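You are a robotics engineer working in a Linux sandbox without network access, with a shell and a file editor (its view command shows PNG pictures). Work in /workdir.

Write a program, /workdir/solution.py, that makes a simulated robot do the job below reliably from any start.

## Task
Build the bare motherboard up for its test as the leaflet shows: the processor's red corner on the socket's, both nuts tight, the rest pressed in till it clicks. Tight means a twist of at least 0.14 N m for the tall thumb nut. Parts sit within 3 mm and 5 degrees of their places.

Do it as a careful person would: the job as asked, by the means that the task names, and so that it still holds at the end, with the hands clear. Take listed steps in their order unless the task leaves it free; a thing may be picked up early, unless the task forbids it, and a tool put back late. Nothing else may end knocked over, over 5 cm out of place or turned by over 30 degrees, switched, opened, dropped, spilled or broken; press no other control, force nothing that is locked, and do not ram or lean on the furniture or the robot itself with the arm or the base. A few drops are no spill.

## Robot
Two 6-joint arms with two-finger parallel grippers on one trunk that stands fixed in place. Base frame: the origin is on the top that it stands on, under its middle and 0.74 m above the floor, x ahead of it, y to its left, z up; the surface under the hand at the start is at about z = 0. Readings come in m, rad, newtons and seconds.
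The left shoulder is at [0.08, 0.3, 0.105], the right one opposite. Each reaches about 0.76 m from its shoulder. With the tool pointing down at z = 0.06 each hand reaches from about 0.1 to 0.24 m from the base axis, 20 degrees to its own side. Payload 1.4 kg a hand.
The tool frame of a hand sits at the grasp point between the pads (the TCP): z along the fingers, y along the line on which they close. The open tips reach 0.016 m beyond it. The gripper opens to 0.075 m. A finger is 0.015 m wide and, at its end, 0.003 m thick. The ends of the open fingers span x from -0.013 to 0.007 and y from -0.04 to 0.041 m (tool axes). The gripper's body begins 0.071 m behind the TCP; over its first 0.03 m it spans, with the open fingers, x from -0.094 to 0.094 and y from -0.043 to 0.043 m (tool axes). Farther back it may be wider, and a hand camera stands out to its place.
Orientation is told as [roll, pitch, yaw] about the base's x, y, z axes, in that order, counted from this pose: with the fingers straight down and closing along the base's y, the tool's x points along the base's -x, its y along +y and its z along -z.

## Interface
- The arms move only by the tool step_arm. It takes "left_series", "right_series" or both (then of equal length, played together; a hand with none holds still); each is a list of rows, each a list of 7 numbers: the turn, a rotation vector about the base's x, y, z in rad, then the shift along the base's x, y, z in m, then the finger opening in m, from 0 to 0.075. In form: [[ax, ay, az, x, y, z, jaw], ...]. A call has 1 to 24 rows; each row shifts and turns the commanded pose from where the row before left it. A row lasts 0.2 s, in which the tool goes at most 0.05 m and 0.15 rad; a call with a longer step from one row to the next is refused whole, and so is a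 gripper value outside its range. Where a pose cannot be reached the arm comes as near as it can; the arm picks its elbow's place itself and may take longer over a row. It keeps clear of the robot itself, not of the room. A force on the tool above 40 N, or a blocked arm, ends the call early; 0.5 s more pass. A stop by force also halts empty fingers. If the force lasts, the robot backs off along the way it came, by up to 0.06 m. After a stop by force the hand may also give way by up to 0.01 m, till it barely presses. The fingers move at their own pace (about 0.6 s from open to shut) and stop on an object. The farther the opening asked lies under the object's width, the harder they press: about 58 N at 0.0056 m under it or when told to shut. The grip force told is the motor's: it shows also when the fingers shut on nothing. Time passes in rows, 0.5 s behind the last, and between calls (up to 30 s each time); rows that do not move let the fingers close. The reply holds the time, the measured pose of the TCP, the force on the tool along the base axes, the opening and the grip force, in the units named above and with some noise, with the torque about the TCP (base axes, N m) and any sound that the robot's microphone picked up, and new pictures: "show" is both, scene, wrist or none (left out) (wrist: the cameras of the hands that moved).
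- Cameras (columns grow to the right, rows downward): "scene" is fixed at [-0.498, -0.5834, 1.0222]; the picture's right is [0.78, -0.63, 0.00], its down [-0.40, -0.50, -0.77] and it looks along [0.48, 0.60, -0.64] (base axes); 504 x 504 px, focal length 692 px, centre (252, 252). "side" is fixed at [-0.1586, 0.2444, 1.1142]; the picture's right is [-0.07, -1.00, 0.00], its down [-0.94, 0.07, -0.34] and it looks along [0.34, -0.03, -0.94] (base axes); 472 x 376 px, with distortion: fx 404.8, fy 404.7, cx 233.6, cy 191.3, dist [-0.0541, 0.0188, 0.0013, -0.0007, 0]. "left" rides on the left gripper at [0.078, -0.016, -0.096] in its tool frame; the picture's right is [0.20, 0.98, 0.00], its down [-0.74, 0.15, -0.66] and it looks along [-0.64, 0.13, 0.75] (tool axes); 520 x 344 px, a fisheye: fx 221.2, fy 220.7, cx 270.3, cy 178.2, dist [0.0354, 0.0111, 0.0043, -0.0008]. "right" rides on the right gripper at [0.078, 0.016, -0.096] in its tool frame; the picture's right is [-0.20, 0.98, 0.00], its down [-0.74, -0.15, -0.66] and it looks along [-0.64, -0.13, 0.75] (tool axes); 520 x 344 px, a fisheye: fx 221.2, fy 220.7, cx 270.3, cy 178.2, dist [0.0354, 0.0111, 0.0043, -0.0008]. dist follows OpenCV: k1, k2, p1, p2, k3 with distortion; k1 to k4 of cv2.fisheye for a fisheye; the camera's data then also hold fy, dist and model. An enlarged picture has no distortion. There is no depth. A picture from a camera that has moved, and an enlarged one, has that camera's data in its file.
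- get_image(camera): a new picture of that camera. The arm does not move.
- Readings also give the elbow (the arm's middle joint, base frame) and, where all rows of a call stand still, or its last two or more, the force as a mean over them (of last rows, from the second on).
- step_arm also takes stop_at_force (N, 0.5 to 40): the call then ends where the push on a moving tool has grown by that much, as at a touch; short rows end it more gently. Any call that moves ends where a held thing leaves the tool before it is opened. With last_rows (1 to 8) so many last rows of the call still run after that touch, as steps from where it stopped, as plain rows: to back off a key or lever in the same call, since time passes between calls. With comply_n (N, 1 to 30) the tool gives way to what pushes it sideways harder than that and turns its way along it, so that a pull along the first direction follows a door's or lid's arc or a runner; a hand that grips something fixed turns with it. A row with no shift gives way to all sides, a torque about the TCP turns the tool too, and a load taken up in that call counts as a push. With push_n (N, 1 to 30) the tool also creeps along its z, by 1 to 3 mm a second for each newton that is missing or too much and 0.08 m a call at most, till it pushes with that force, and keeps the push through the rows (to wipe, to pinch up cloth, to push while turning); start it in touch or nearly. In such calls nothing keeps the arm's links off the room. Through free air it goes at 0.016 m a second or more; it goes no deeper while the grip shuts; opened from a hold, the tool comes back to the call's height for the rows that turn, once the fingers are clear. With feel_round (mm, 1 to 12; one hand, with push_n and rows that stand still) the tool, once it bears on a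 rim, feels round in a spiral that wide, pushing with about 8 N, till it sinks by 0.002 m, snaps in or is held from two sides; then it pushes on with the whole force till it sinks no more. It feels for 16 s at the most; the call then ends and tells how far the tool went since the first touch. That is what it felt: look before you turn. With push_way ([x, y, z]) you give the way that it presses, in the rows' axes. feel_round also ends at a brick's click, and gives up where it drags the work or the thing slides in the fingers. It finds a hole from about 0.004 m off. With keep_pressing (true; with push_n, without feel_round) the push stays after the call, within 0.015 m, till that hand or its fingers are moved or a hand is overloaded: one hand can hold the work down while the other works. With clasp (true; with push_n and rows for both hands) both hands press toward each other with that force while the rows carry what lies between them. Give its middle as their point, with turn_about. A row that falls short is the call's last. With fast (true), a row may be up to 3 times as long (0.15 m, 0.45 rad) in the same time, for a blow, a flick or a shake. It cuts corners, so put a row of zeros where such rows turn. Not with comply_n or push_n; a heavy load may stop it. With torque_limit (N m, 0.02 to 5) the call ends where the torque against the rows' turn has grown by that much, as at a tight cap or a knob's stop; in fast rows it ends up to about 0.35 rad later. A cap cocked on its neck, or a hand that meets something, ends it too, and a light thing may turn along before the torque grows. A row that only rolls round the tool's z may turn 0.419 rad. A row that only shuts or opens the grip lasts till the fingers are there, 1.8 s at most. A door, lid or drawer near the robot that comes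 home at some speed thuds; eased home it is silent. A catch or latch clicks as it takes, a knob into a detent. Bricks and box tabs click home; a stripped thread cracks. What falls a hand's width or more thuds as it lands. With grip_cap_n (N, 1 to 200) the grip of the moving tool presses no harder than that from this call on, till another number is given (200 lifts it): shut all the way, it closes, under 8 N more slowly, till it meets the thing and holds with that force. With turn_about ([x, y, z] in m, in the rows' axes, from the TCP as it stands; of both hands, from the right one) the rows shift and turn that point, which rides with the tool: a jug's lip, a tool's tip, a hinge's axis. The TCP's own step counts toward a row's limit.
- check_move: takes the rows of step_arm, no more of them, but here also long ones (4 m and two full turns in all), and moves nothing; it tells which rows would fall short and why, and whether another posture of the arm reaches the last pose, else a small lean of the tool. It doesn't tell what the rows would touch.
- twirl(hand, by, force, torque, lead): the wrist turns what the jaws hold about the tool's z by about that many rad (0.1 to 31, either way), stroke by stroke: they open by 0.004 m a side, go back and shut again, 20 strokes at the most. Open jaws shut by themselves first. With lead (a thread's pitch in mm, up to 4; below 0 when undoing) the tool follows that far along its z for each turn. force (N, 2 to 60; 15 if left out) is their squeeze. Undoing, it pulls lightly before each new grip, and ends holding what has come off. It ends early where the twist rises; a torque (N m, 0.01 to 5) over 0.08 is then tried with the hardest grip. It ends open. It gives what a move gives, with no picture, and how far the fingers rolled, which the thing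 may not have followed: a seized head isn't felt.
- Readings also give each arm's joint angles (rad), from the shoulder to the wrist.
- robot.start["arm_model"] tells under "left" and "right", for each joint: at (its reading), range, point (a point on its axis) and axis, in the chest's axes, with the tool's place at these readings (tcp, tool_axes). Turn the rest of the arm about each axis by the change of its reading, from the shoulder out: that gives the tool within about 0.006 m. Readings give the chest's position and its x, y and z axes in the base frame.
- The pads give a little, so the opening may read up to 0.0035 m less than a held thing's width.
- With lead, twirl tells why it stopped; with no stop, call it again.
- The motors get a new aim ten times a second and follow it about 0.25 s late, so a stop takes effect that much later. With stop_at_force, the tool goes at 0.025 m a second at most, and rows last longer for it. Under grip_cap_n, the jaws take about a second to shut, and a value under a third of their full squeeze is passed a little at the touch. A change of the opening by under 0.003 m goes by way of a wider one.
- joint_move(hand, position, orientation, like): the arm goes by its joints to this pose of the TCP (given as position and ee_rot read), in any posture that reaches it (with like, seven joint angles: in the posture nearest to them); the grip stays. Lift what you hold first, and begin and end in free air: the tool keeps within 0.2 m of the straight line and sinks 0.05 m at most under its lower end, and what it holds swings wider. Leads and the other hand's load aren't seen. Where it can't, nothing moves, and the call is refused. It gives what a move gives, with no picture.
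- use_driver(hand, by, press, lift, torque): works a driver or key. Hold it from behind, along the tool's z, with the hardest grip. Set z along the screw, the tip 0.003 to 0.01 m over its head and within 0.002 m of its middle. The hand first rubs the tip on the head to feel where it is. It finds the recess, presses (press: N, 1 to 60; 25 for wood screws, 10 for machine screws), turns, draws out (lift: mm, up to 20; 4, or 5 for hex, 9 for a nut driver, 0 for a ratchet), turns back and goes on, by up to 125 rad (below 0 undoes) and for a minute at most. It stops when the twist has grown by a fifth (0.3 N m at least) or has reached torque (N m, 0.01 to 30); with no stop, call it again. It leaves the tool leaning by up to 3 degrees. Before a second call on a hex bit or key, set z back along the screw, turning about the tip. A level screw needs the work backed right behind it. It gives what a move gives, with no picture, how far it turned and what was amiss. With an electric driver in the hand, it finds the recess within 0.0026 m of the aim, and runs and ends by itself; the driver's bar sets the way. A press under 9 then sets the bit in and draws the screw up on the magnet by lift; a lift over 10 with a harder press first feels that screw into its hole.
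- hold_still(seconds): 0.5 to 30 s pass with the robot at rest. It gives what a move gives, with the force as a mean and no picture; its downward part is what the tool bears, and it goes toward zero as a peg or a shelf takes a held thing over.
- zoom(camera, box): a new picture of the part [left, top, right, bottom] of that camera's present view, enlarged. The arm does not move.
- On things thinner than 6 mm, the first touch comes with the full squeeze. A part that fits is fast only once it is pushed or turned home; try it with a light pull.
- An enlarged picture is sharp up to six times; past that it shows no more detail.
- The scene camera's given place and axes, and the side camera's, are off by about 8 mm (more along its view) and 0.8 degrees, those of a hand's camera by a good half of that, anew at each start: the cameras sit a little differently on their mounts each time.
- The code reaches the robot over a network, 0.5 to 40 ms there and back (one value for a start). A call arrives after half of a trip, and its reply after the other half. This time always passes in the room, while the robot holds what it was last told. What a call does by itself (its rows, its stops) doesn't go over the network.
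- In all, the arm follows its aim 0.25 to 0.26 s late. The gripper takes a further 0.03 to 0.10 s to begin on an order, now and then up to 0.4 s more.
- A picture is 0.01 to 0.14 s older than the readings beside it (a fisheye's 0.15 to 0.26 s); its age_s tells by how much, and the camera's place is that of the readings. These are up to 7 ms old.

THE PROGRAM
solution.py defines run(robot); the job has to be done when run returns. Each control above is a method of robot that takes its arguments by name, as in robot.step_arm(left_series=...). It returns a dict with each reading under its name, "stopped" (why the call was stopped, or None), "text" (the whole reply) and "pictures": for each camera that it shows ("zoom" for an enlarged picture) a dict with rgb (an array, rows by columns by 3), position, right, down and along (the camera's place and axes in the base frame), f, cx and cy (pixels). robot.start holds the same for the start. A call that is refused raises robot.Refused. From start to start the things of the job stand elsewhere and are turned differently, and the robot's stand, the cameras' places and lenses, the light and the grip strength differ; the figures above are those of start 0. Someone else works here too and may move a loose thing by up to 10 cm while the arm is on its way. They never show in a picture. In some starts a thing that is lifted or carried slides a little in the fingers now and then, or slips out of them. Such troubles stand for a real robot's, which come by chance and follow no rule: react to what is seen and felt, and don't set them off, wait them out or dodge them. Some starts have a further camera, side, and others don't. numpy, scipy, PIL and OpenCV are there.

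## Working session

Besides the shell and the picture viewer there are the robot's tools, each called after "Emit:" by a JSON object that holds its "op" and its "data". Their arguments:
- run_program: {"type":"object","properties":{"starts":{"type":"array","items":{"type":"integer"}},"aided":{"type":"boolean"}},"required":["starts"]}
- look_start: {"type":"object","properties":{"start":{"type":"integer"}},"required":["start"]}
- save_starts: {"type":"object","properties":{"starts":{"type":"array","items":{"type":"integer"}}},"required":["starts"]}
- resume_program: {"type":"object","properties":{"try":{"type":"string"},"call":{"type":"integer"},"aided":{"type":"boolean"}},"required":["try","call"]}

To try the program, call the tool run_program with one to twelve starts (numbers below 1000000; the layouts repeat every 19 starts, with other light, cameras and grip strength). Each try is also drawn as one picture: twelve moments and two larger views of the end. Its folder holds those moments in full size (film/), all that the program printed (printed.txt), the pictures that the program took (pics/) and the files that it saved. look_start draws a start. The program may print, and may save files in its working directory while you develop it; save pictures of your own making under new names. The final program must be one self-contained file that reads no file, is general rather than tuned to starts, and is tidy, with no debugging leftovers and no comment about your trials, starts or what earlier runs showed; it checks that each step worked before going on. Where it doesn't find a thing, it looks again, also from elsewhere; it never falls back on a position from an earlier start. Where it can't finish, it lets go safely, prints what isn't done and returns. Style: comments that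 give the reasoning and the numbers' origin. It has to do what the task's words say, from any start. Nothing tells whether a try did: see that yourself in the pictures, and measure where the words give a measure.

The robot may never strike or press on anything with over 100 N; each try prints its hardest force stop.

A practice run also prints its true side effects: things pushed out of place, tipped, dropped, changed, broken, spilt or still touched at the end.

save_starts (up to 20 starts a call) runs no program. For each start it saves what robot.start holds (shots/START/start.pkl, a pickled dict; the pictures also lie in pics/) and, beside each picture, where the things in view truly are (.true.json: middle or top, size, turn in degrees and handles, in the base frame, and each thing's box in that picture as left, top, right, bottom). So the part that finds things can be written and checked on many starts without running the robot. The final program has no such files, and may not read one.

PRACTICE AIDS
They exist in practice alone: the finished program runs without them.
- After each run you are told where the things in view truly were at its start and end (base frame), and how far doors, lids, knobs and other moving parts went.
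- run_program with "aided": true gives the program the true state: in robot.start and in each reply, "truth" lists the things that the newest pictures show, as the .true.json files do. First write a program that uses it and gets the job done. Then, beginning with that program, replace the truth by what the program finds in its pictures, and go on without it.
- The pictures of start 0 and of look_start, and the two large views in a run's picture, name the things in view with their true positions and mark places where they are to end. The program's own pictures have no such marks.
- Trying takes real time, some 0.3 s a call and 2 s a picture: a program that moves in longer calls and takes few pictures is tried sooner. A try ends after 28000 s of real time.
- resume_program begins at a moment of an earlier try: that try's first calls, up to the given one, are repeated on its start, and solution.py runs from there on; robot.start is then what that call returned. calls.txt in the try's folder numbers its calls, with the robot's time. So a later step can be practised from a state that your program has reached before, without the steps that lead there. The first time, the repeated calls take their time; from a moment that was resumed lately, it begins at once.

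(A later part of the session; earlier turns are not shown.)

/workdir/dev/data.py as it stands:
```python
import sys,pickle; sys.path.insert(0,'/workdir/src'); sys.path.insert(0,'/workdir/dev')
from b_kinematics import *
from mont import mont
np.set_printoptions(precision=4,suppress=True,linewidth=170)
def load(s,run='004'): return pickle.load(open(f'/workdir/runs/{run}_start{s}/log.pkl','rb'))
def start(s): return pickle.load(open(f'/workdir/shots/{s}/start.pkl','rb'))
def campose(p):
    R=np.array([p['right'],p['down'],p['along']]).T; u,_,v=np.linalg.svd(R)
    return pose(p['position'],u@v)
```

View /tmp/a.png

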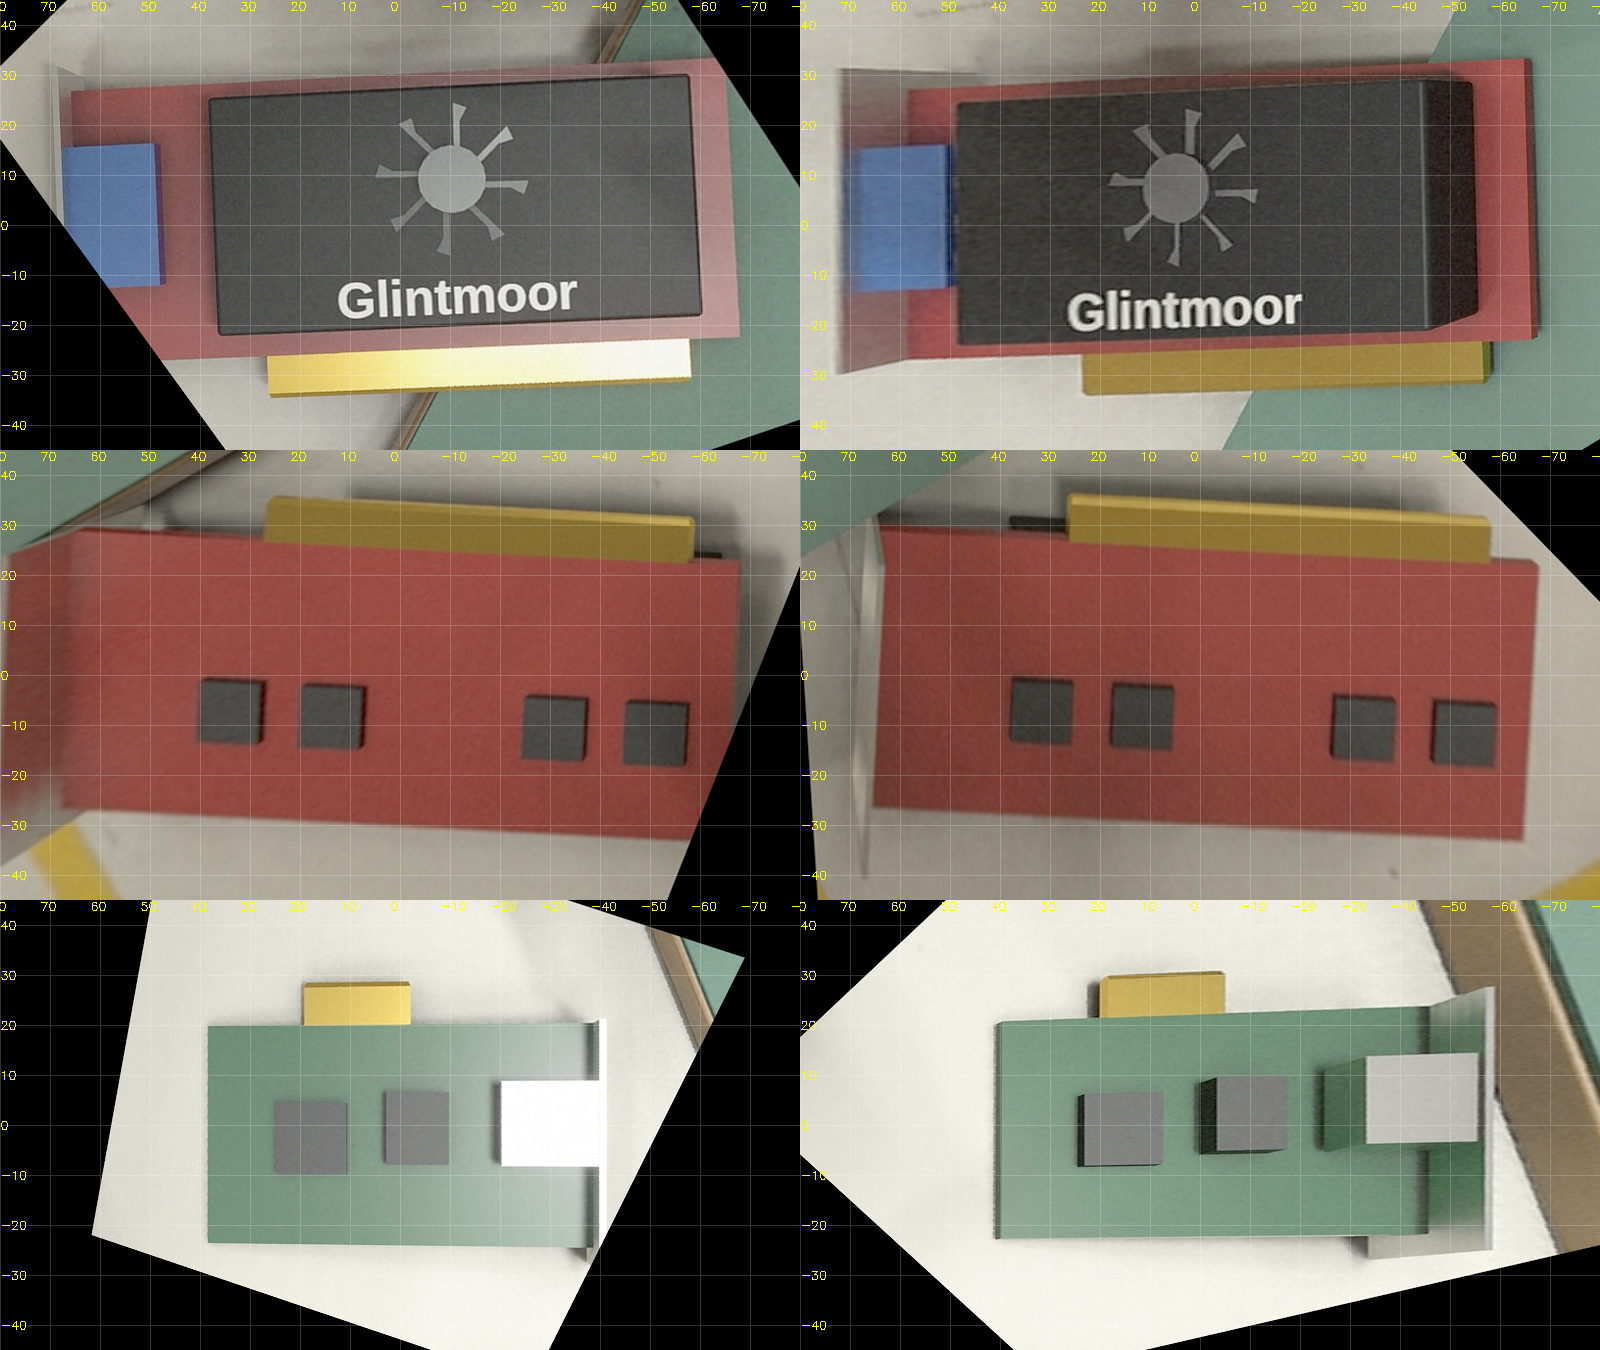

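```bash
cd /workdir; ls -la . src dev runs; wc -l src/*.py dev/*.py
```

```text
.:
total 44
drwxr-xr-x  9 agent agent 4096 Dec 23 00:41 .
drwxr-xr-x 22 root  root  4096 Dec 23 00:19 ..
drwx------  3 agent agent 4096 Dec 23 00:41 .config
drwxr-xr-x  3 agent agent 4096 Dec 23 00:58 dev
drwxr-xr-x  2 agent agent 4096 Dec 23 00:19 pics
drwxr-xr-x 13 agent agent 4096 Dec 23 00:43 runs
drwxr-xr-x 22 agent agent 4096 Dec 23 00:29 shots
-rw-r--r--  1 agent agent   70 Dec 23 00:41 solution.py
drwxr-xr-x  3 agent agent 4096 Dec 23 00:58 src
drwxr-xr-x  3 agent agent 4096 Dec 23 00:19 start0

dev:
total 608
drwxr-xr-x 3 agent agent   4096 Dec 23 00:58 .
drwxr-xr-x 9 agent agent   4096 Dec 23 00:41 ..
drwxr-xr-x 2 agent agent   4096 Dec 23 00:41 __pycache__
-rw-r--r-- 1 agent agent 195193 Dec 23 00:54 board0.pkl
-rw-r--r-- 1 agent agent 211848 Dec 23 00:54 board1.pkl
-rw-r--r-- 1 agent agent   1932 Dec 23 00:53 cal_board.py
-rw-r--r-- 1 agent agent   2504 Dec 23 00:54 cal_board2.py
-rw-r--r-- 1 agent agent   5985 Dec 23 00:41 collect.py
-rw-r--r-- 1 agent agent    496 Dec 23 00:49 data.py
-rw-r--r-- 1 agent agent   5381 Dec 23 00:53 fit0.py
-rw-r--r-- 1 agent agent   1017 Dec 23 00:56 intr.py
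-rw-r--r-- 1 agent agent  32576 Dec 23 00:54 kin.pkl
-rw-r--r-- 1 agent agent   2632 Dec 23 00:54 kinfit.py
-rw-r--r-- 1 agent agent   2916 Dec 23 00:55 kinfit2.py
-rw-r--r-- 1 agent agent   1647 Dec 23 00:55 kinx.pkl
-rw-r--r-- 1 agent agent    562 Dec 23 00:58 matz.py
-rw-r--r-- 1 agent agent    570 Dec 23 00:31 mont.py
-rw-r--r-- 1 agent agent  64722 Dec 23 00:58 poses004.pkl
-rw-r--r-- 1 agent agent   1461 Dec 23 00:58 poses004.py
-rw-r--r-- 1 agent agent   1358 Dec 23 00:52 rect1.py
-rw-r--r-- 1 agent agent    907 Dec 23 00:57 rect2.py
-rw-r--r-- 1 agent agent    780 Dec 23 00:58 rect3.py
-rw-r--r-- 1 agent agent  19241 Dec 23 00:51 sfm.pkl
-rw-r--r-- 1 agent agent   3970 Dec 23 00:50 sfm.py
-rw-r--r-- 1 agent agent   1299 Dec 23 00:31 show_truth.py
-rw-r--r-- 1 agent agent    510 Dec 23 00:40 t_kin.py

runs:
total 52
drwxr-xr-x 13 agent agent 4096 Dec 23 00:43 .
drwxr-xr-x  9 agent agent 4096 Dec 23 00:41 ..
drwxr-xr-x  4 agent agent 4096 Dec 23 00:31 002_start0
drwxr-xr-x  4 agent agent 4096 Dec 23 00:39 003_start0
drwxr-xr-x  4 agent agent 4096 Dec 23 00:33 003_start1
drwxr-xr-x  4 agent agent 4096 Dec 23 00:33 003_start2
drwxr-xr-x  4 agent agent 4096 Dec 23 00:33 003_start3
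drwxr-xr-x  4 agent agent 4096 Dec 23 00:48 004_start0
drwxr-xr-x  4 agent agent 4096 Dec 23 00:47 004_start1
drwxr-xr-x  4 agent agent 4096 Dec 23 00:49 004_start12
drwxr-xr-x  4 agent agent 4096 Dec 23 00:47 004_start16
drwxr-xr-x  4 agent agent 4096 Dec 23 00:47 004_start2
drwxr-xr-x  4 agent agent 4096 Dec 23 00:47 004_start3

src:
total 44
drwxr-xr-x 3 agent agent 4096 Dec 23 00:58 .
drwxr-xr-x 9 agent agent 4096 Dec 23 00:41 ..
drwxr-xr-x 2 agent agent 4096 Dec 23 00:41 __pycache__
-rw-r--r-- 1 agent agent 2716 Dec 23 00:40 a_geometry.py
-rw-r--r-- 1 agent agent 4877 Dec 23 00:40 b_kinematics.py
-rw-r--r-- 1 agent agent 6918 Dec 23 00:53 c_shapes.py
-rw-r--r-- 1 agent agent 2359 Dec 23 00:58 d_station.py
-rw-r--r-- 1 agent agent 5623 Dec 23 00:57 g_calibration.py
   89 src/a_geometry.py
   96 src/b_kinematics.py
  136 src/c_shapes.py
   41 src/d_station.py
  115 src/g_calibration.py
   23 dev/cal_board.py
   35 dev/cal_board2.py
   96 dev/collect.py
    9 dev/data.py
   80 dev/fit0.py
   12 dev/intr.py
   41 dev/kinfit.py
   44 dev/kinfit2.py
   10 dev/matz.py
   12 dev/mont.py
   20 dev/poses004.py
   26 dev/rect1.py
   14 dev/rect2.py
   10 dev/rect3.py
   60 dev/sfm.py
   24 dev/show_truth.py
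   10 dev/t_kin.py
 1003 total
```

```bash
cd /workdir; cat src/a_geometry.py src/b_kinematics.py src/c_shapes.py
```

```text
import itertools
import re

import cv2
import numpy as np
from scipy.spatial.transform import Rotation

MM = 1e-3
DEG = np.pi / 180
X, Y, Z = np.eye(3)


# ---------------------------------------------------------------------------------------------
# Geometry. A pose is a 4 x 4 matrix; most functions also take stacks of them.
# ---------------------------------------------------------------------------------------------

def norm(v):
    return np.linalg.norm(v, axis=-1)


def unit(v):
    v = np.asarray(v, float)
    return v / np.maximum(norm(v), 1e-12)[..., None]


def dot(a, b):
    return np.einsum('...i,...i->...', a, b)


def wrap(angle):
    return (angle + np.pi) % (2 * np.pi) - np.pi


def rot(vector):
    """Rotation matrices of rotation vectors."""
    vector = np.array(vector, float)
    return Rotation.from_rotvec(vector.reshape(-1, 3)).as_matrix().reshape(vector.shape + (3,))


def rotvec(matrix):
    """Rotation vectors of rotation matrices or poses."""
    matrix = np.array(matrix[..., :3, :3])
    return Rotation.from_matrix(matrix.reshape(-1, 3, 3)).as_rotvec().reshape(matrix.shape[:-1])


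def pose(place=(0, 0, 0), turn=np.eye(3)):
    place, turn = np.asarray(place, float), np.asarray(turn, float)
    out = np.zeros(np.broadcast_shapes(place.shape[:-1], turn.shape[:-2]) + (4, 4))
    out[..., :3, :3], out[..., :3, 3], out[..., 3, 3] = turn, place, 1
    return out


def turned(vector):
    return pose(turn=rot(vector))


def inv(frame):
    back = np.swapaxes(frame[..., :3, :3], -1, -2)
    return pose(-np.einsum('...ij,...j->...i', back, frame[..., :3, 3]), back)


def apply(frame, points):
    """Points (n x 3, or a single one) given in a frame, in the axes that the frame is given in."""
    points = np.asarray(points)
    if points.ndim == 1:
        return frame[..., :3, :3] @ points + frame[..., :3, 3]
    return points @ np.swapaxes(frame[..., :3, :3], -1, -2) + frame[..., None, :3, 3]


def shifted(frame, by):
    return pose(frame[..., :3, 3] + by, frame[..., :3, :3])


def nudged(frame, step):
    """The pose turned about its own origin by step[:3] and shifted by step[3:], in outer axes."""
    step = np.asarray(step, float)
    return pose(frame[..., :3, 3] + step[..., 3:], rot(step[..., :3]) @ frame[..., :3, :3])


def step_between(start, end):
    """The step that nudges one pose into another: also the form of a row of step_arm."""
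    turn = rotvec(end[..., :3, :3] @ np.swapaxes(start[..., :3, :3], -1, -2))
    return np.concatenate([turn, end[..., :3, 3] - start[..., :3, 3]], axis=-1)


def gap_between(a, b):
    """Distance and angle between poses."""
    step = step_between(a, b)
    return norm(step[..., 3:]), norm(step[..., :3])
from a_geometry import *


# ---------------------------------------------------------------------------------------------
# Kinematics
# ---------------------------------------------------------------------------------------------

class Linkage:
    """One arm: a yaw joint, three pitch joints in an upright plane, a side swing and a roll.

    All lengths, signs and ranges are taken from the robot's own arm model. Postures are six
    angles with the same signs for both arms; zero swing means fingers in the arm's plane."""

    JOINTS = [0, 1, 3, 4, 5, 6]  # the third of the seven reported joints does not move

    def __init__(self, model, chest):
        points = np.array(model['point'])[self.JOINTS] + chest
        axes = np.array(model['axis'])[self.JOINTS]
        tool = pose(np.array(model['tcp']) + chest, np.array(model['tool_axes']).T)
        wrist = points[4] + axes[4] * dot(points[5] - points[4], axes[4])
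        self.foot = np.array([*points[0, :2], points[1, 2]])
        self.reach_out = norm(points[1] - self.foot)
        self.lengths = norm(np.diff([points[1], points[2], points[3], wrist], axis=0))
        self.wrist = apply(inv(tool), wrist) * [1, 0, 1]
        here = self.solve(tool)[0][0]
        self.signs = np.sign(dot(self.chain(here)[2], axes))
        self.zero = np.array(model['at'])[self.JOINTS] - self.signs * here
        ends = (np.array(model['range'])[self.JOINTS].T - self.zero) * self.signs
        self.low, self.high = ends.min(0), ends.max(0)

    def chain(self, q):
        """Tool pose, and a point on and the direction of each joint's axis."""
        q = np.asarray(q, float)
        out = np.stack([np.cos(q[..., 0]), np.sin(q[..., 0]), 0 * q[..., 0]], -1)
        side = np.cross(Z, out)
        points = [self.foot + 0 * out, self.foot + self.reach_out * out]
        pitches = np.cumsum(q[..., 1:4], axis=-1)
        for k, length in enumerate(self.lengths):
            link = np.sin(pitches[..., k, None]) * out + np.cos(pitches[..., k, None]) * Z
            points.append(points[-1] + length * link)
        swing_axis = np.cross(side, link)
        swing, roll = q[..., 4, None], q[..., 5, None]
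        z = np.cos(swing) * link - np.sin(swing) * side
        x = np.cos(roll) * swing_axis + np.sin(roll) * np.cross(z, swing_axis)
        turn = np.stack([x, np.cross(z, x), z], -1)
        tool = pose(points[-1] - turn @ self.wrist, turn)
        axes = [Z + 0 * out, side, side, side, swing_axis, z]
        return tool, np.stack(points + [points[-1]], -2), np.stack(axes, -2)

    def tool(self, q):
        return self.chain(q)[0]

    def solve(self, tool):
        """The two elbow-up postures (wrist either way round) of a tool pose, and which exist."""
        wrist = apply(tool, self.wrist) - self.foot
        yaw = np.arctan2(wrist[..., 1], wrist[..., 0])
        out = unit(wrist * [1, 1, 0])
        side = np.cross(Z, out)
        x, z = tool[..., :3, 0], tool[..., :3, 2]
        upper, fore, last = self.lengths
        postures, exist = [], []
        for way in (1, -1):
            swing_axis = way * unit(np.cross(side, z))
            link = np.cross(swing_axis, side)
            span = wrist - last * link - self.reach_out * out
            cosine = (dot(span, span) - upper ** 2 - fore ** 2) / (2 * upper * fore)
            elbow = np.arccos(np.clip(cosine, -1, 1))
            shoulder = (np.arctan2(dot(span, out), span[..., 2])
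                        - np.arctan2(fore * np.sin(elbow), upper + fore * np.cos(elbow)))
            pitch = wrap(np.arctan2(dot(link, out), link[..., 2]) - shoulder - elbow)
            swing = np.arctan2(-dot(z, side), dot(z, link))
            roll = np.arctan2(dot(x, np.cross(z, swing_axis)), dot(x, swing_axis))
            postures.append(np.stack([yaw, shoulder, elbow, pitch, swing, roll], -1))
            exist.append(np.abs(cosine) < 1)
        return np.array(postures), np.array(exist)

    def room(self, q):
        """How far the joint nearest to its end is from it."""
        return np.minimum(q - self.low, self.high - q).min(-1)

    def posture(self, tool):
        """The posture of a tool pose and its room, which is negative out of reach."""
        postures, exist = self.solve(tool)
        return postures[0], np.where(exist[0], self.room(postures[0]), -1.0)

    def jacobian(self, q):
        """Tool step (turn, shift) for a unit turn of each joint, as columns."""
        tool, points, axes = self.chain(q)
        lever = tool[..., None, :3, 3] - points
        return np.swapaxes(np.concatenate([axes, np.cross(axes, lever)], -1), -1, -2)


def read_pose(reading, side):
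    """The tool pose in a reply; its angles count from fingers down, closing along y."""
    turn = Rotation.from_euler('xyz', reading[side + '_ee_rot']).as_matrix()
    return pose(reading[side + '_position'], turn @ np.diag([-1.0, 1, -1]))
from b_kinematics import *
from scipy.spatial import ConvexHull


# ---------------------------------------------------------------------------------------------
# Shapes: everything is built of convex solids. Sizes are given in mm and kept in m.
# ---------------------------------------------------------------------------------------------

COLOURS = ['mat', 'table', 'black', 'white', 'metal', 'red', 'gold', 'purple', 'green', 'blue',
           'wood']


class Solid:
    """The convex hull of some corners. A fillet rounds its edges; a soft one can't be gripped."""

    def __init__(self, corners, colour, fillet=0.0, soft=False):
        self.corners = np.array(corners, float) * MM
        self.colour, self.fillet, self.soft = COLOURS.index(colour), fillet * MM, soft
        self.hull = ConvexHull(self.corners)
        self.planes = np.unique(self.hull.equations.round(9), axis=0)

    def edges(self):
        """Each edge's two ends and the normals of its two faces."""
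        normals = self.hull.equations[:, :3]
        for face, others in enumerate(self.hull.neighbors):
            for k, other in enumerate(others):
                if face < other and normals[face] @ normals[other] < 0.9999:
                    ends = np.delete(self.hull.simplices[face], k)
                    yield self.corners[ends], normals[[face, other]]


def box(x0, x1, y0, y1, z0, z1, colour, **more):
    return [Solid(list(itertools.product((x0, x1), (y0, y1), (z0, z1))), colour, **more)]


def block(x, y, length, width, z0, z1, colour, **more):
    return box(x - length / 2, x + length / 2, y - width / 2, y + width / 2, z0, z1, colour, **more)


def prism(outline, z0, z1, colour, **more):
    return [Solid([(x, y, z) for x, y in outline for z in (z0, z1)], colour, **more)]


def rod(x, y, diameter, z0, z1, colour, **more):
    angles = np.arange(20) * np.pi / 10
    ring = diameter / 2 * 1.008 * np.c_[np.cos(angles), np.sin(angles)]  # as large as the circle
    return prism(ring + [x, y], z0, z1, colour, **more)


def rim(x, y, length, width, wall, z0, z1, colour):
    """Four walls round an open rectangle of this outer size."""
    walls = []
    for way in (-1, 1):
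        walls += block(x + way * (length - wall) / 2, y, wall, width, z0, z1, colour)
        walls += block(x, y + way * (width - wall) / 2, length - 2 * wall, wall, z0, z1, colour)
    return walls


class Shape:
    """A rigid set of solids, with points along its edges at the given spacing (mm)."""

    def __init__(self, solids, spacing=1.0):
        self.solids = solids
        self.corners = np.concatenate([s.corners for s in solids])
        self.lows = np.array([s.corners.min(0) for s in solids], np.float32)
        self.highs = np.array([s.corners.max(0) for s in solids], np.float32)
        self.middle = (self.corners.min(0) + self.corners.max(0)) / 2
        self.radius = norm(self.corners - self.middle).max()
        self.colours = np.array([s.colour for s in solids])
        self.planes = np.tile([0, 0, 0, -1.0], (len(solids), max(len(s.planes) for s in solids), 1))
        for k, solid in enumerate(solids):
            self.planes[k, :len(solid.planes)] = solid.planes
        self.sample_edges(spacing * MM)

    def colour_at(self, points):
        """The colour of the solid that each point lies in, or -1 in the open."""
        found = np.full(len(points), -1)
        for solid, low, high in zip(self.solids, self.lows, self.highs):
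            near = np.flatnonzero(((points > low) & (points < high)).all(1))
            inside = (points[near] @ solid.planes[:, :3].T + solid.planes[:, 3] < 0).all(1)
            found[near[inside]] = solid.colour
        return found

    def sample_edges(self, spacing):
        rows = []
        for k, solid in enumerate(self.solids):
            for (a, b), normals in solid.edges():
                length = norm(b - a) - 2 * solid.fillet
                count = int(length / spacing + 0.8)
                along = solid.fillet + (np.arange(count)[:, None] + 0.5) / max(count, 1) * length
                rest = np.r_[unit(b - a), normals.ravel(), solid.fillet, k]
                rows.append(np.c_[a + along * unit(b - a), np.tile(rest, (len(along), 1))])
        rows = np.random.default_rng(0).permutation(np.concatenate(rows))
        # An edge shows unless it is buried, or is a seam between flush solids of one colour.
        points, first, second = rows[:, :3], rows[:, 6:9], rows[:, 9:12]
        around = np.array([self.colour_at(points + 0.02 * MM * unit(a * first + b * second))
                           for a, b in ((1, 1), (1, -1), (-1, 1))])
        smooth = dot(first, second) > 0.8
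        filled = (around >= 0).sum(0)
        seam = (filled == 1) & (around.max(0) == self.colours[rows[:, 13].astype(int)])
        keep = np.where(smooth, around[0] < 0, (filled < 3) & ~seam)
        rows = rows[keep]
        self.edge_points, self.edge_ways = rows[:, :3], rows[:, 3:6]
        self.edge_normals = rows[:, 6:12].reshape(-1, 2, 3)
        self.edge_fillets, self.edge_solids = rows[:, 12], rows[:, 13].astype(int)
        self.edge_rounded = smooth[keep] | (self.edge_fillets > 0)

    def hides(self, points, eye, margin=-0.04 * MM):
        """Which points the solids, grown by the margin, hide from the eye (all in own axes)."""
        hidden = np.zeros(len(points), bool)
        rays = eye - points
        start, pace = points.astype(np.float32), (1 / (rays + 1e-12)).astype(np.float32)
        enter, leave = np.float32(0), np.float32(1)
        for k in range(3):
            a = (self.lows[:, k] - np.float32(margin) - start[:, k, None]) * pace[:, k, None]
            b = (self.highs[:, k] + np.float32(margin) - start[:, k, None]) * pace[:, k, None]
            enter, leave = np.maximum(enter, np.minimum(a, b)), np.minimum(leave, np.maximum(a, b))
        ray, solid = np.nonzero(enter < leave)
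        planes = self.planes[solid]
        height = dot(planes[..., :3], points[ray, None]) + planes[..., 3] - margin
        climb = dot(planes[..., :3], rays[ray, None]) + 1e-15
        enter = np.where(climb < 0, -height / climb, 0).max(1, initial=0)
        leave = np.where(climb > 0, -height / climb, 1).min(1, initial=1)
        hidden[ray[enter < leave]] = True
        return hidden

    def facing_edges(self, eye):
        """The edge points that face the eye: their numbers, places and which are on an outline."""
        sight = eye - self.edge_points
        faces = (dot(self.edge_normals, sight[:, None]) > 0).sum(1)
        index = np.flatnonzero((faces == 1) | ((faces == 2) & ~self.edge_rounded))
        corner = self.edge_normals[index].sum(1)
        graze = unit(np.cross(self.edge_ways[index], sight[index]))
        graze *= np.sign(dot(graze, corner))[:, None]
        points = self.edge_points[index] + self.edge_fillets[index, None] * (graze - corner)
        return index, points, faces[index] == 1
```

```bash
cd /workdir; cat src/d_station.py src/g_calibration.py dev/fit0.py
```

```text
from c_shapes import *


# ---------------------------------------------------------------------------------------------
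# The test station, measured from close pictures. Its frame is the program's world frame: the
# origin is on the table under the board's middle, x points to the ports, z up.
# ---------------------------------------------------------------------------------------------

MAT_TOP, PCB_TOP = 12.0, 31.0


def board_solids():
    def on_pcb(x, y, length, width, height, colour, **more):
        return block(x, y, length, width, PCB_TOP, PCB_TOP + height, colour, **more)

    solids = block(0, 0, 202, 240, MAT_TOP, PCB_TOP - 6, 'black', fillet=2.5)
    solids += block(0, 0, 191.6, 229.6, PCB_TOP - 1, PCB_TOP, 'blue', fillet=0.4)
    solids += rim(6, -40, 44.3, 44.3, 3, PCB_TOP, PCB_TOP + 6.1, 'white')
    solids += on_pcb(6, -40, 38.3, 38.3, 3.9, 'white')
    solids += block(6, -40, 34, 34, PCB_TOP + 3.9, PCB_TOP + 4, 'gold')
    solids += rim(55, -40, 18.5, 60.5, 2, PCB_TOP, PCB_TOP + 4.3, 'black')
    solids += rim(-68, 86, 36.5, 36.5, 2, PCB_TOP, PCB_TOP + 4.3, 'black')
    solids += on_pcb(-52, -40, 6, 138.5, 8, 'black') + on_pcb(-75, -40, 6, 138.5, 8, 'black')
    solids += on_pcb(12, 62, 90, 7.9, 11, 'white') + on_pcb(46, 100, 27, 7.8, 10.9, 'black')
    solids += on_pcb(-18, 101, 9.8, 12.8, 8, 'red') + on_pcb(-22, 36, 9.2, 16.8, 8, 'blue')
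    solids += on_pcb(-78, 50, 6.8, 14.8, 7.8, 'black') + on_pcb(-34, 84, 14.2, 14.2, 1.3, 'black')
    solids += on_pcb(10, -107.5, 52, 9, 11, 'white')
    solids += rod(28, 36, 20, PCB_TOP, PCB_TOP + 4, 'metal')
    for y, width, height, colour in ((14, 16, 15, 'metal'), (-14, 30, 12, 'blue'),
                                     (-46, 16, 16, 'metal'), (-68, 18, 16, 'metal'),
                                     (-92, 12, 15, 'white')):
        solids += on_pcb(87, y, 17, width, height, colour)
    capacitors = ([(39, -8 - 9 * k) for k in range(8)] + [(20 + 12 * k, 80) for k in range(4)]
                  + [(50, 30), (60, 30), (52, -92), (62, -92)])
    for x, y in capacitors:
        solids += rod(x, y, 6, PCB_TOP, PCB_TOP + 6, 'metal')
    for x, y in itertools.product((-88, 88), (-106, 106)):
        solids += rod(x, y, 6, PCB_TOP, PCB_TOP + 1.5, 'metal')
    for y in (4, -84):
        solids += rod(6, y, 4, PCB_TOP, PCB_TOP + 27, 'metal')
    return solids
from d_station import *


# ---------------------------------------------------------------------------------------------
# Where a hand truly is
# ---------------------------------------------------------------------------------------------

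class Calibration:
    """Turns an arm's read posture into the true poses of its tool and camera in the world.

    The unknowns are the arm's mount, the camera's mount and, for each joint, an offset, a slow
    wave, the sag under the arm's weight and the play. They are fitted to every camera pose that a
    picture of the board has given so far, and to the look at the hand's own fingers."""

    # Expected size of each unknown (rad, m, rad per N m): the task's figures for the mounts and
    # offsets, the rest from comparing readings with pictures.
    SPREAD = np.r_[[0.05] * 3, [0.03] * 3, [0.005] * 3, [0.005] * 3, [0.03] * 6, [0.004] * 12,
                   [1e-4, 0.001, 0.003, 0.007, 0.007, 0.007], [0.002] * 6]
    # Rough masses (kg) of upper arm, forearm, the two wrist links and the hand.
    MASSES = (1.2, 1.0, 0.47, 0.4, 0.6)

    def __init__(self, linkage, eye):
        self.linkage, self.told_eye = linkage, eye
        self.told_base = np.eye(4)
        self.values = np.zeros(len(self.SPREAD))
        self.covariance = np.diag(self.SPREAD ** 2)
        self.sights, self.finger_sights = [], []

    def base(self, values=None):
        values = self.values if values is None else values
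        foot = pose(self.linkage.foot)
        return self.told_base @ nudged(foot, values[..., :6]) @ inv(foot)

    def eye(self, values=None):
        return nudged(self.told_eye, (self.values if values is None else values)[..., 6:12])

    def joint_errors(self, q, came=0.0, values=None):
        """True less read angles. `came` is the way the yaw joint, which bears no weight, last went."""
        values = self.values if values is None else values
        tool, points, axes = self.linkage.chain(q)
        centres = [(points[..., k, :] + points[..., k + 1, :]) / 2 for k in (1, 2, 3, 4)]
        centres.append(apply(tool, np.array([-0.035, 0, -0.09])))
        load = np.zeros_like(q)
        for k, (mass, centre) in enumerate(zip(self.MASSES, centres)):
            moment = np.cross(centre[..., None, :] - points, -9.81 * mass * Z)
            load[..., :k + 2] += dot(moment, axes)[..., :k + 2]
        play = np.tanh(load / 0.1)
        play[..., 0] = -came
        terms = np.stack([np.ones_like(q), np.sin(q), np.cos(q), load, play], -2)
        return (terms * values[..., 12:].reshape(values.shape[:-1] + (5, 6))).sum(-2)

    def tool(self, q, came=0.0, values=None):
        return self.base(values) @ self.linkage.tool(q + self.joint_errors(q, came, values))

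    def camera(self, q, came=0.0, values=None):
        return self.tool(q, came, values) @ self.eye(values)

    def posture(self, tool):
        """The read posture that truly puts the tool at this pose, and its room."""
        true, room = self.linkage.posture(inv(self.base()) @ tool)
        q = true - self.joint_errors(true)
        return q, np.where(room > -1, np.minimum(room, self.linkage.room(q)), -1.0)

    def varied(self):
        """The values, then the values with each one changed a little."""
        return self.values + 1e-6 * np.eye(len(self.values) + 1, len(self.values), -1)

    def camera_covariance(self, q, came):
        cameras = self.camera(q, came, self.varied())
        slopes = step_between(cameras[0], cameras[1:]) / 1e-6
        return slopes.T @ self.covariance @ slopes

    def learn(self):
        """Least squares over all sights; one that disagrees with the rest loses its weight."""
        for _ in range(3):
            varied = self.varied()[:, None]
            misses = []
            if self.sights:
                q, came, cameras, whiten = map(np.array, zip(*self.sights))
                miss = step_between(cameras, self.camera(q, came, varied))
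                misses.append(np.einsum('nij,vnj->vni', whiten, miss))
            if self.finger_sights:
                eyes, whiten = map(np.array, zip(*self.finger_sights))
                misses.append(np.einsum('nij,vnj->vni', whiten, step_between(eyes, self.eye(varied))))
            misses = np.concatenate(misses, 1)
            slopes = (misses[1:] - misses[0]) / 1e-6
            change = np.zeros(len(self.values))
            weights = np.ones(misses.shape[1])
            for _ in range(4):
                weighted = (slopes * weights[:, None]).reshape(len(change), -1)
                normal = weighted @ slopes.reshape(len(change), -1).T + np.diag(self.SPREAD ** -2.0)
                self.covariance = np.linalg.inv(normal)
                change = -self.covariance @ (weighted @ misses[0].ravel() + self.values / self.SPREAD ** 2)
                left = misses[0] + np.einsum('v,vni->ni', change, slopes)
                weights = 1 / (1 + dot(left, left) / 20)
            self.values = self.values + change
            if np.abs(change).max() < 0.002:
                break


def whitener(covariance):
    return np.linalg.inv(np.linalg.cholesky(covariance))


def spread(turn, shift):
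    """A covariance of a pose from the spreads of its turn and of its shift."""
    return np.diag(np.r_[turn * np.ones(3), shift * np.ones(3)] ** 2)


def carried(covariance, lever=np.zeros(3), turn=np.eye(3)):
    """A pose's covariance as it is for a point at this lever from its origin, in turned axes."""
    change = np.eye(6)
    change[3:, :3] = np.cross(lever, np.eye(3))
    change = np.kron(np.eye(2), turn) @ change
    return change @ covariance @ change.T
from data import *
from c_shapes import *
class View:
    def __init__(s,p,C):
        s.rgb=p['rgb']; s.f=p['f']; s.c=np.array([p['cx']-.5,p['cy']-.5]); s.pose=C; s.size=np.array(s.rgb.shape[1::-1])
    @property
    def tone(s): return cv2.GaussianBlur(np.log(s.rgb.astype(np.float32)+25),(0,0),.7)
    def pix(s,P):
        c=apply(inv(s.pose),P); return s.c+s.f*c[...,:2]/np.maximum(c[...,2:],1e-3)
def lines(v,m,F,n=500):
    eye=apply(inv(F),v.pose[:3,3]); idx,P,sil=m.facing_edges(eye)
    uv=v.pix(apply(F,P)); k=np.flatnonzero(((uv>3)&(uv<v.size-4)).all(1))[:2*n]; k=k[~m.hides(m.edge_points[idx[k]],eye)][:n]
    idx,P,sil,uv=idx[k],apply(F,P[k]),sil[k],uv[k]
    pl=np.cross(P-v.pose[:3,3],m.edge_ways[idx]@F[:3,:3].T); pl*=np.sign(dot(pl,m.edge_normals[idx].sum(1)@F[:3,:3].T)+1e-15)[:,None]
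    pc=pl@v.pose[:3,:3]; sc=norm(pc[:,:2]); nrm=pc[:,:2]/sc[:,None]; depth=(P-v.pose[:3,3])@v.pose[:3,2]
    g=pl*(v.f/depth/sc)[:,None]
    return idx,uv,nrm,np.c_[np.cross(P-F[:3,3],g),g],sil
def peaks(tone,uv,nrm,R,K=4):
    s=np.arange(-R-1,R+2); t=nrm[:,::-1]*[1,-1]
    at=(uv[:,None]+nrm[:,None]*s[None,:,None]).astype(np.float32)
    a,b,c=[cv2.remap(tone,at+(k*t[:,None]).astype(np.float32),None,cv2.INTER_LINEAR,borderMode=cv2.BORDER_REPLICATE) for k in(-1.5,0,1.5)]
    pr=(a+b+c)/3; g=norm(pr[:,2:]-pr[:,:-2])/2; g=np.maximum(g-.5*norm(a-c)[:,1:-1]/3,0)
    l,m,r=g[:,:-2],g[:,1:-1],g[:,2:]; pk=np.where((m>l)&(m>=r),m,0); off=s[2:-2]+.5*(l-r)/np.minimum(l+r-2*m,-1e-6)
    o=np.argsort(-pk,1)[:,:K]; st=np.take_along_axis(pk,o,1); return np.where(st>0,np.take_along_axis(off,o,1),0),st**2/(st**2+.05**2)
def assign(off,st,pred,sig):
    w=st*np.exp(-.5*((off-pred[...,None])/sig)**2); tot=w.sum(-1); return (w*off).sum(-1)/(tot+1e-9),tot/(tot+.15)
def fit(v,m,F,sd=(.03,.003),ranges=(16,8,4),n=500,starts=0,tone=None):
    tone=v.tone if tone is None else tone; F0=F; sd=np.repeat(sd,3) if len(sd)==2 else np.array(sd); Pi=np.diag(1/sd**2); rng=np.random.default_rng(0)
    for R in ranges:
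        idx,uv,nrm,J,sil=lines(v,m,F,n)
        if len(idx)<10: return F,0
        off,st=peaks(tone,uv,nrm,R,4 if R<20 else 7); d0=step_between(F0,F)
        d=np.zeros((1,6)); sg=np.geomspace(R/2,max(R/8,.7),8)
        if starts and R==ranges[0]: d=np.r_[d,rng.normal(size=(starts,6))*sd]; sg=np.geomspace(R/5,max(R/16,.7),10)
        for sig in sg:
            tg,w=assign(off,st,d@J.T,sig); W=w/(sig**2*4)
            H=np.einsum('mn,ni,nj->mij',W,J,J,optimize=True)+Pi; d=np.linalg.solve(H,((W*tg)@J-Pi@d0)[...,None])[...,0]
        b=np.argmax(w.sum(1)); F=nudged(F,d[b])
    return F,w[b].mean()
def draw(v,m,F,scale=1,gamma=.6):
    im=cv2.resize(((v.rgb/255)**gamma*255).astype(np.uint8),None,fx=scale,fy=scale,interpolation=cv2.INTER_CUBIC)
    for u in lines(v,m,F,3000)[1]:
        u=np.round((u+.5)*scale-.5).astype(int); im[u[1]:u[1]+2,u[0]:u[0]+1]=(255,0,255)
    return im
def calibrate(solids,items,spacing,groups=None,rounds=(8,6,4,4,4,4),n=900,fixed=(),prior=2.):
    """items: [view, frame]; adjusts bounding boxes of the solids (groups: lists of solid numbers scaled together)."""
    groups=groups or [[k] for k in range(len(solids))]; gid=np.zeros(len(solids),int)
    for g,ks in enumerate(groups): gid[ks]=g
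    def bb(): return np.array([[np.concatenate([solids[k].corners for k in ks]).min(0),np.concatenate([solids[k].corners for k in ks]).max(0)] for ks in groups])
    B0=bb(); NP=len(groups)*6
    for R in rounds:
        m=Shape(solids,spacing); B=bb(); H=np.zeros((NP,NP)); b=np.zeros(NP); qs=[]
        for it in items:
            v=it[0]; tone=v.tone; it[1],q=fit(v,m,it[1],(.02,.003),(R,),n,tone=tone); F=it[1]; qs.append(q)
            idx,uv,nrm,J,sil=lines(v,m,F,n)
            if len(idx)<10: continue
            off,st=peaks(tone,uv,nrm,R); tg,w=assign(off,st,np.zeros(len(off)),R/2.5)
            g=gid[m.edge_solids[idx]]; fr=(m.edge_points[idx]-B[g,0])/(B[g,1]-B[g,0]); Jl=J[:,3:]@F[:3,:3]
            A=np.zeros((len(idx),NP)); rr=np.arange(len(idx))
            for k in range(3): A[rr,g*6+2*k]=Jl[:,k]*(1-fr[:,k]); A[rr,g*6+2*k+1]=Jl[:,k]*fr[:,k]
            Hp=np.linalg.inv((J.T*w)@J+np.diag(1/np.repeat([.02,.003],3)**2)); C=(A.T*w)@J
            H+=(A.T*w)@A-C@Hp@C.T; b+=(A.T*w)@tg-C@Hp@((J.T*w)@tg)
        P=np.full(NP,1/(prior*MM)**2)
        for g,k in fixed: P[g*6+k]=1e16
        H+=np.diag(P); b-=P*(B-B0).transpose(0,2,1).ravel()
        for g in range(len(groups)):
            for k in range(3):
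                if B0[g,1,k]-B0[g,0,k]<.35*MM: i=g*6+2*k; H[i:i+2,i:i+2]+=1e14*np.array([[1,-1],[-1,1]])
        d=np.linalg.solve(H,b).reshape(-1,3,2).transpose(0,2,1); B1=B+d; B1[:,1]=np.maximum(B1[:,1],B1[:,0]+.05*MM)
        for k,s in enumerate(solids):
            g=gid[k]; c=B1[g,0]+(s.corners-B[g,0])/(B[g,1]-B[g,0])*(B1[g,1]-B1[g,0]); solids[k]=Solid(c/MM,COLOURS[s.colour],s.fillet/MM,s.soft)
    sd=np.sqrt(np.diag(np.linalg.inv(H))).reshape(-1,6)/MM; print('quality',np.round(np.percentile(qs,[0,25,50,100]),2))
    for g,(lo,hi) in enumerate(bb()/MM):
        c=(lo+hi)/2; z=hi-lo
        print(f"{g} {COLOURS[solids[groups[g][0]].colour]}: c({c[0]:.2f},{c[1]:.2f}) s({z[0]:.2f},{z[1]:.2f}) z({lo[2]:.2f},{hi[2]:.2f})",''.join('?' if a>.4 else '.' for a in sd[g]))
    return solids
def grouped(lst):
    S=[];G=[]
    for l in lst: G.append(list(range(len(S),len(S)+len(l)))); S+=l
    return S,G
```

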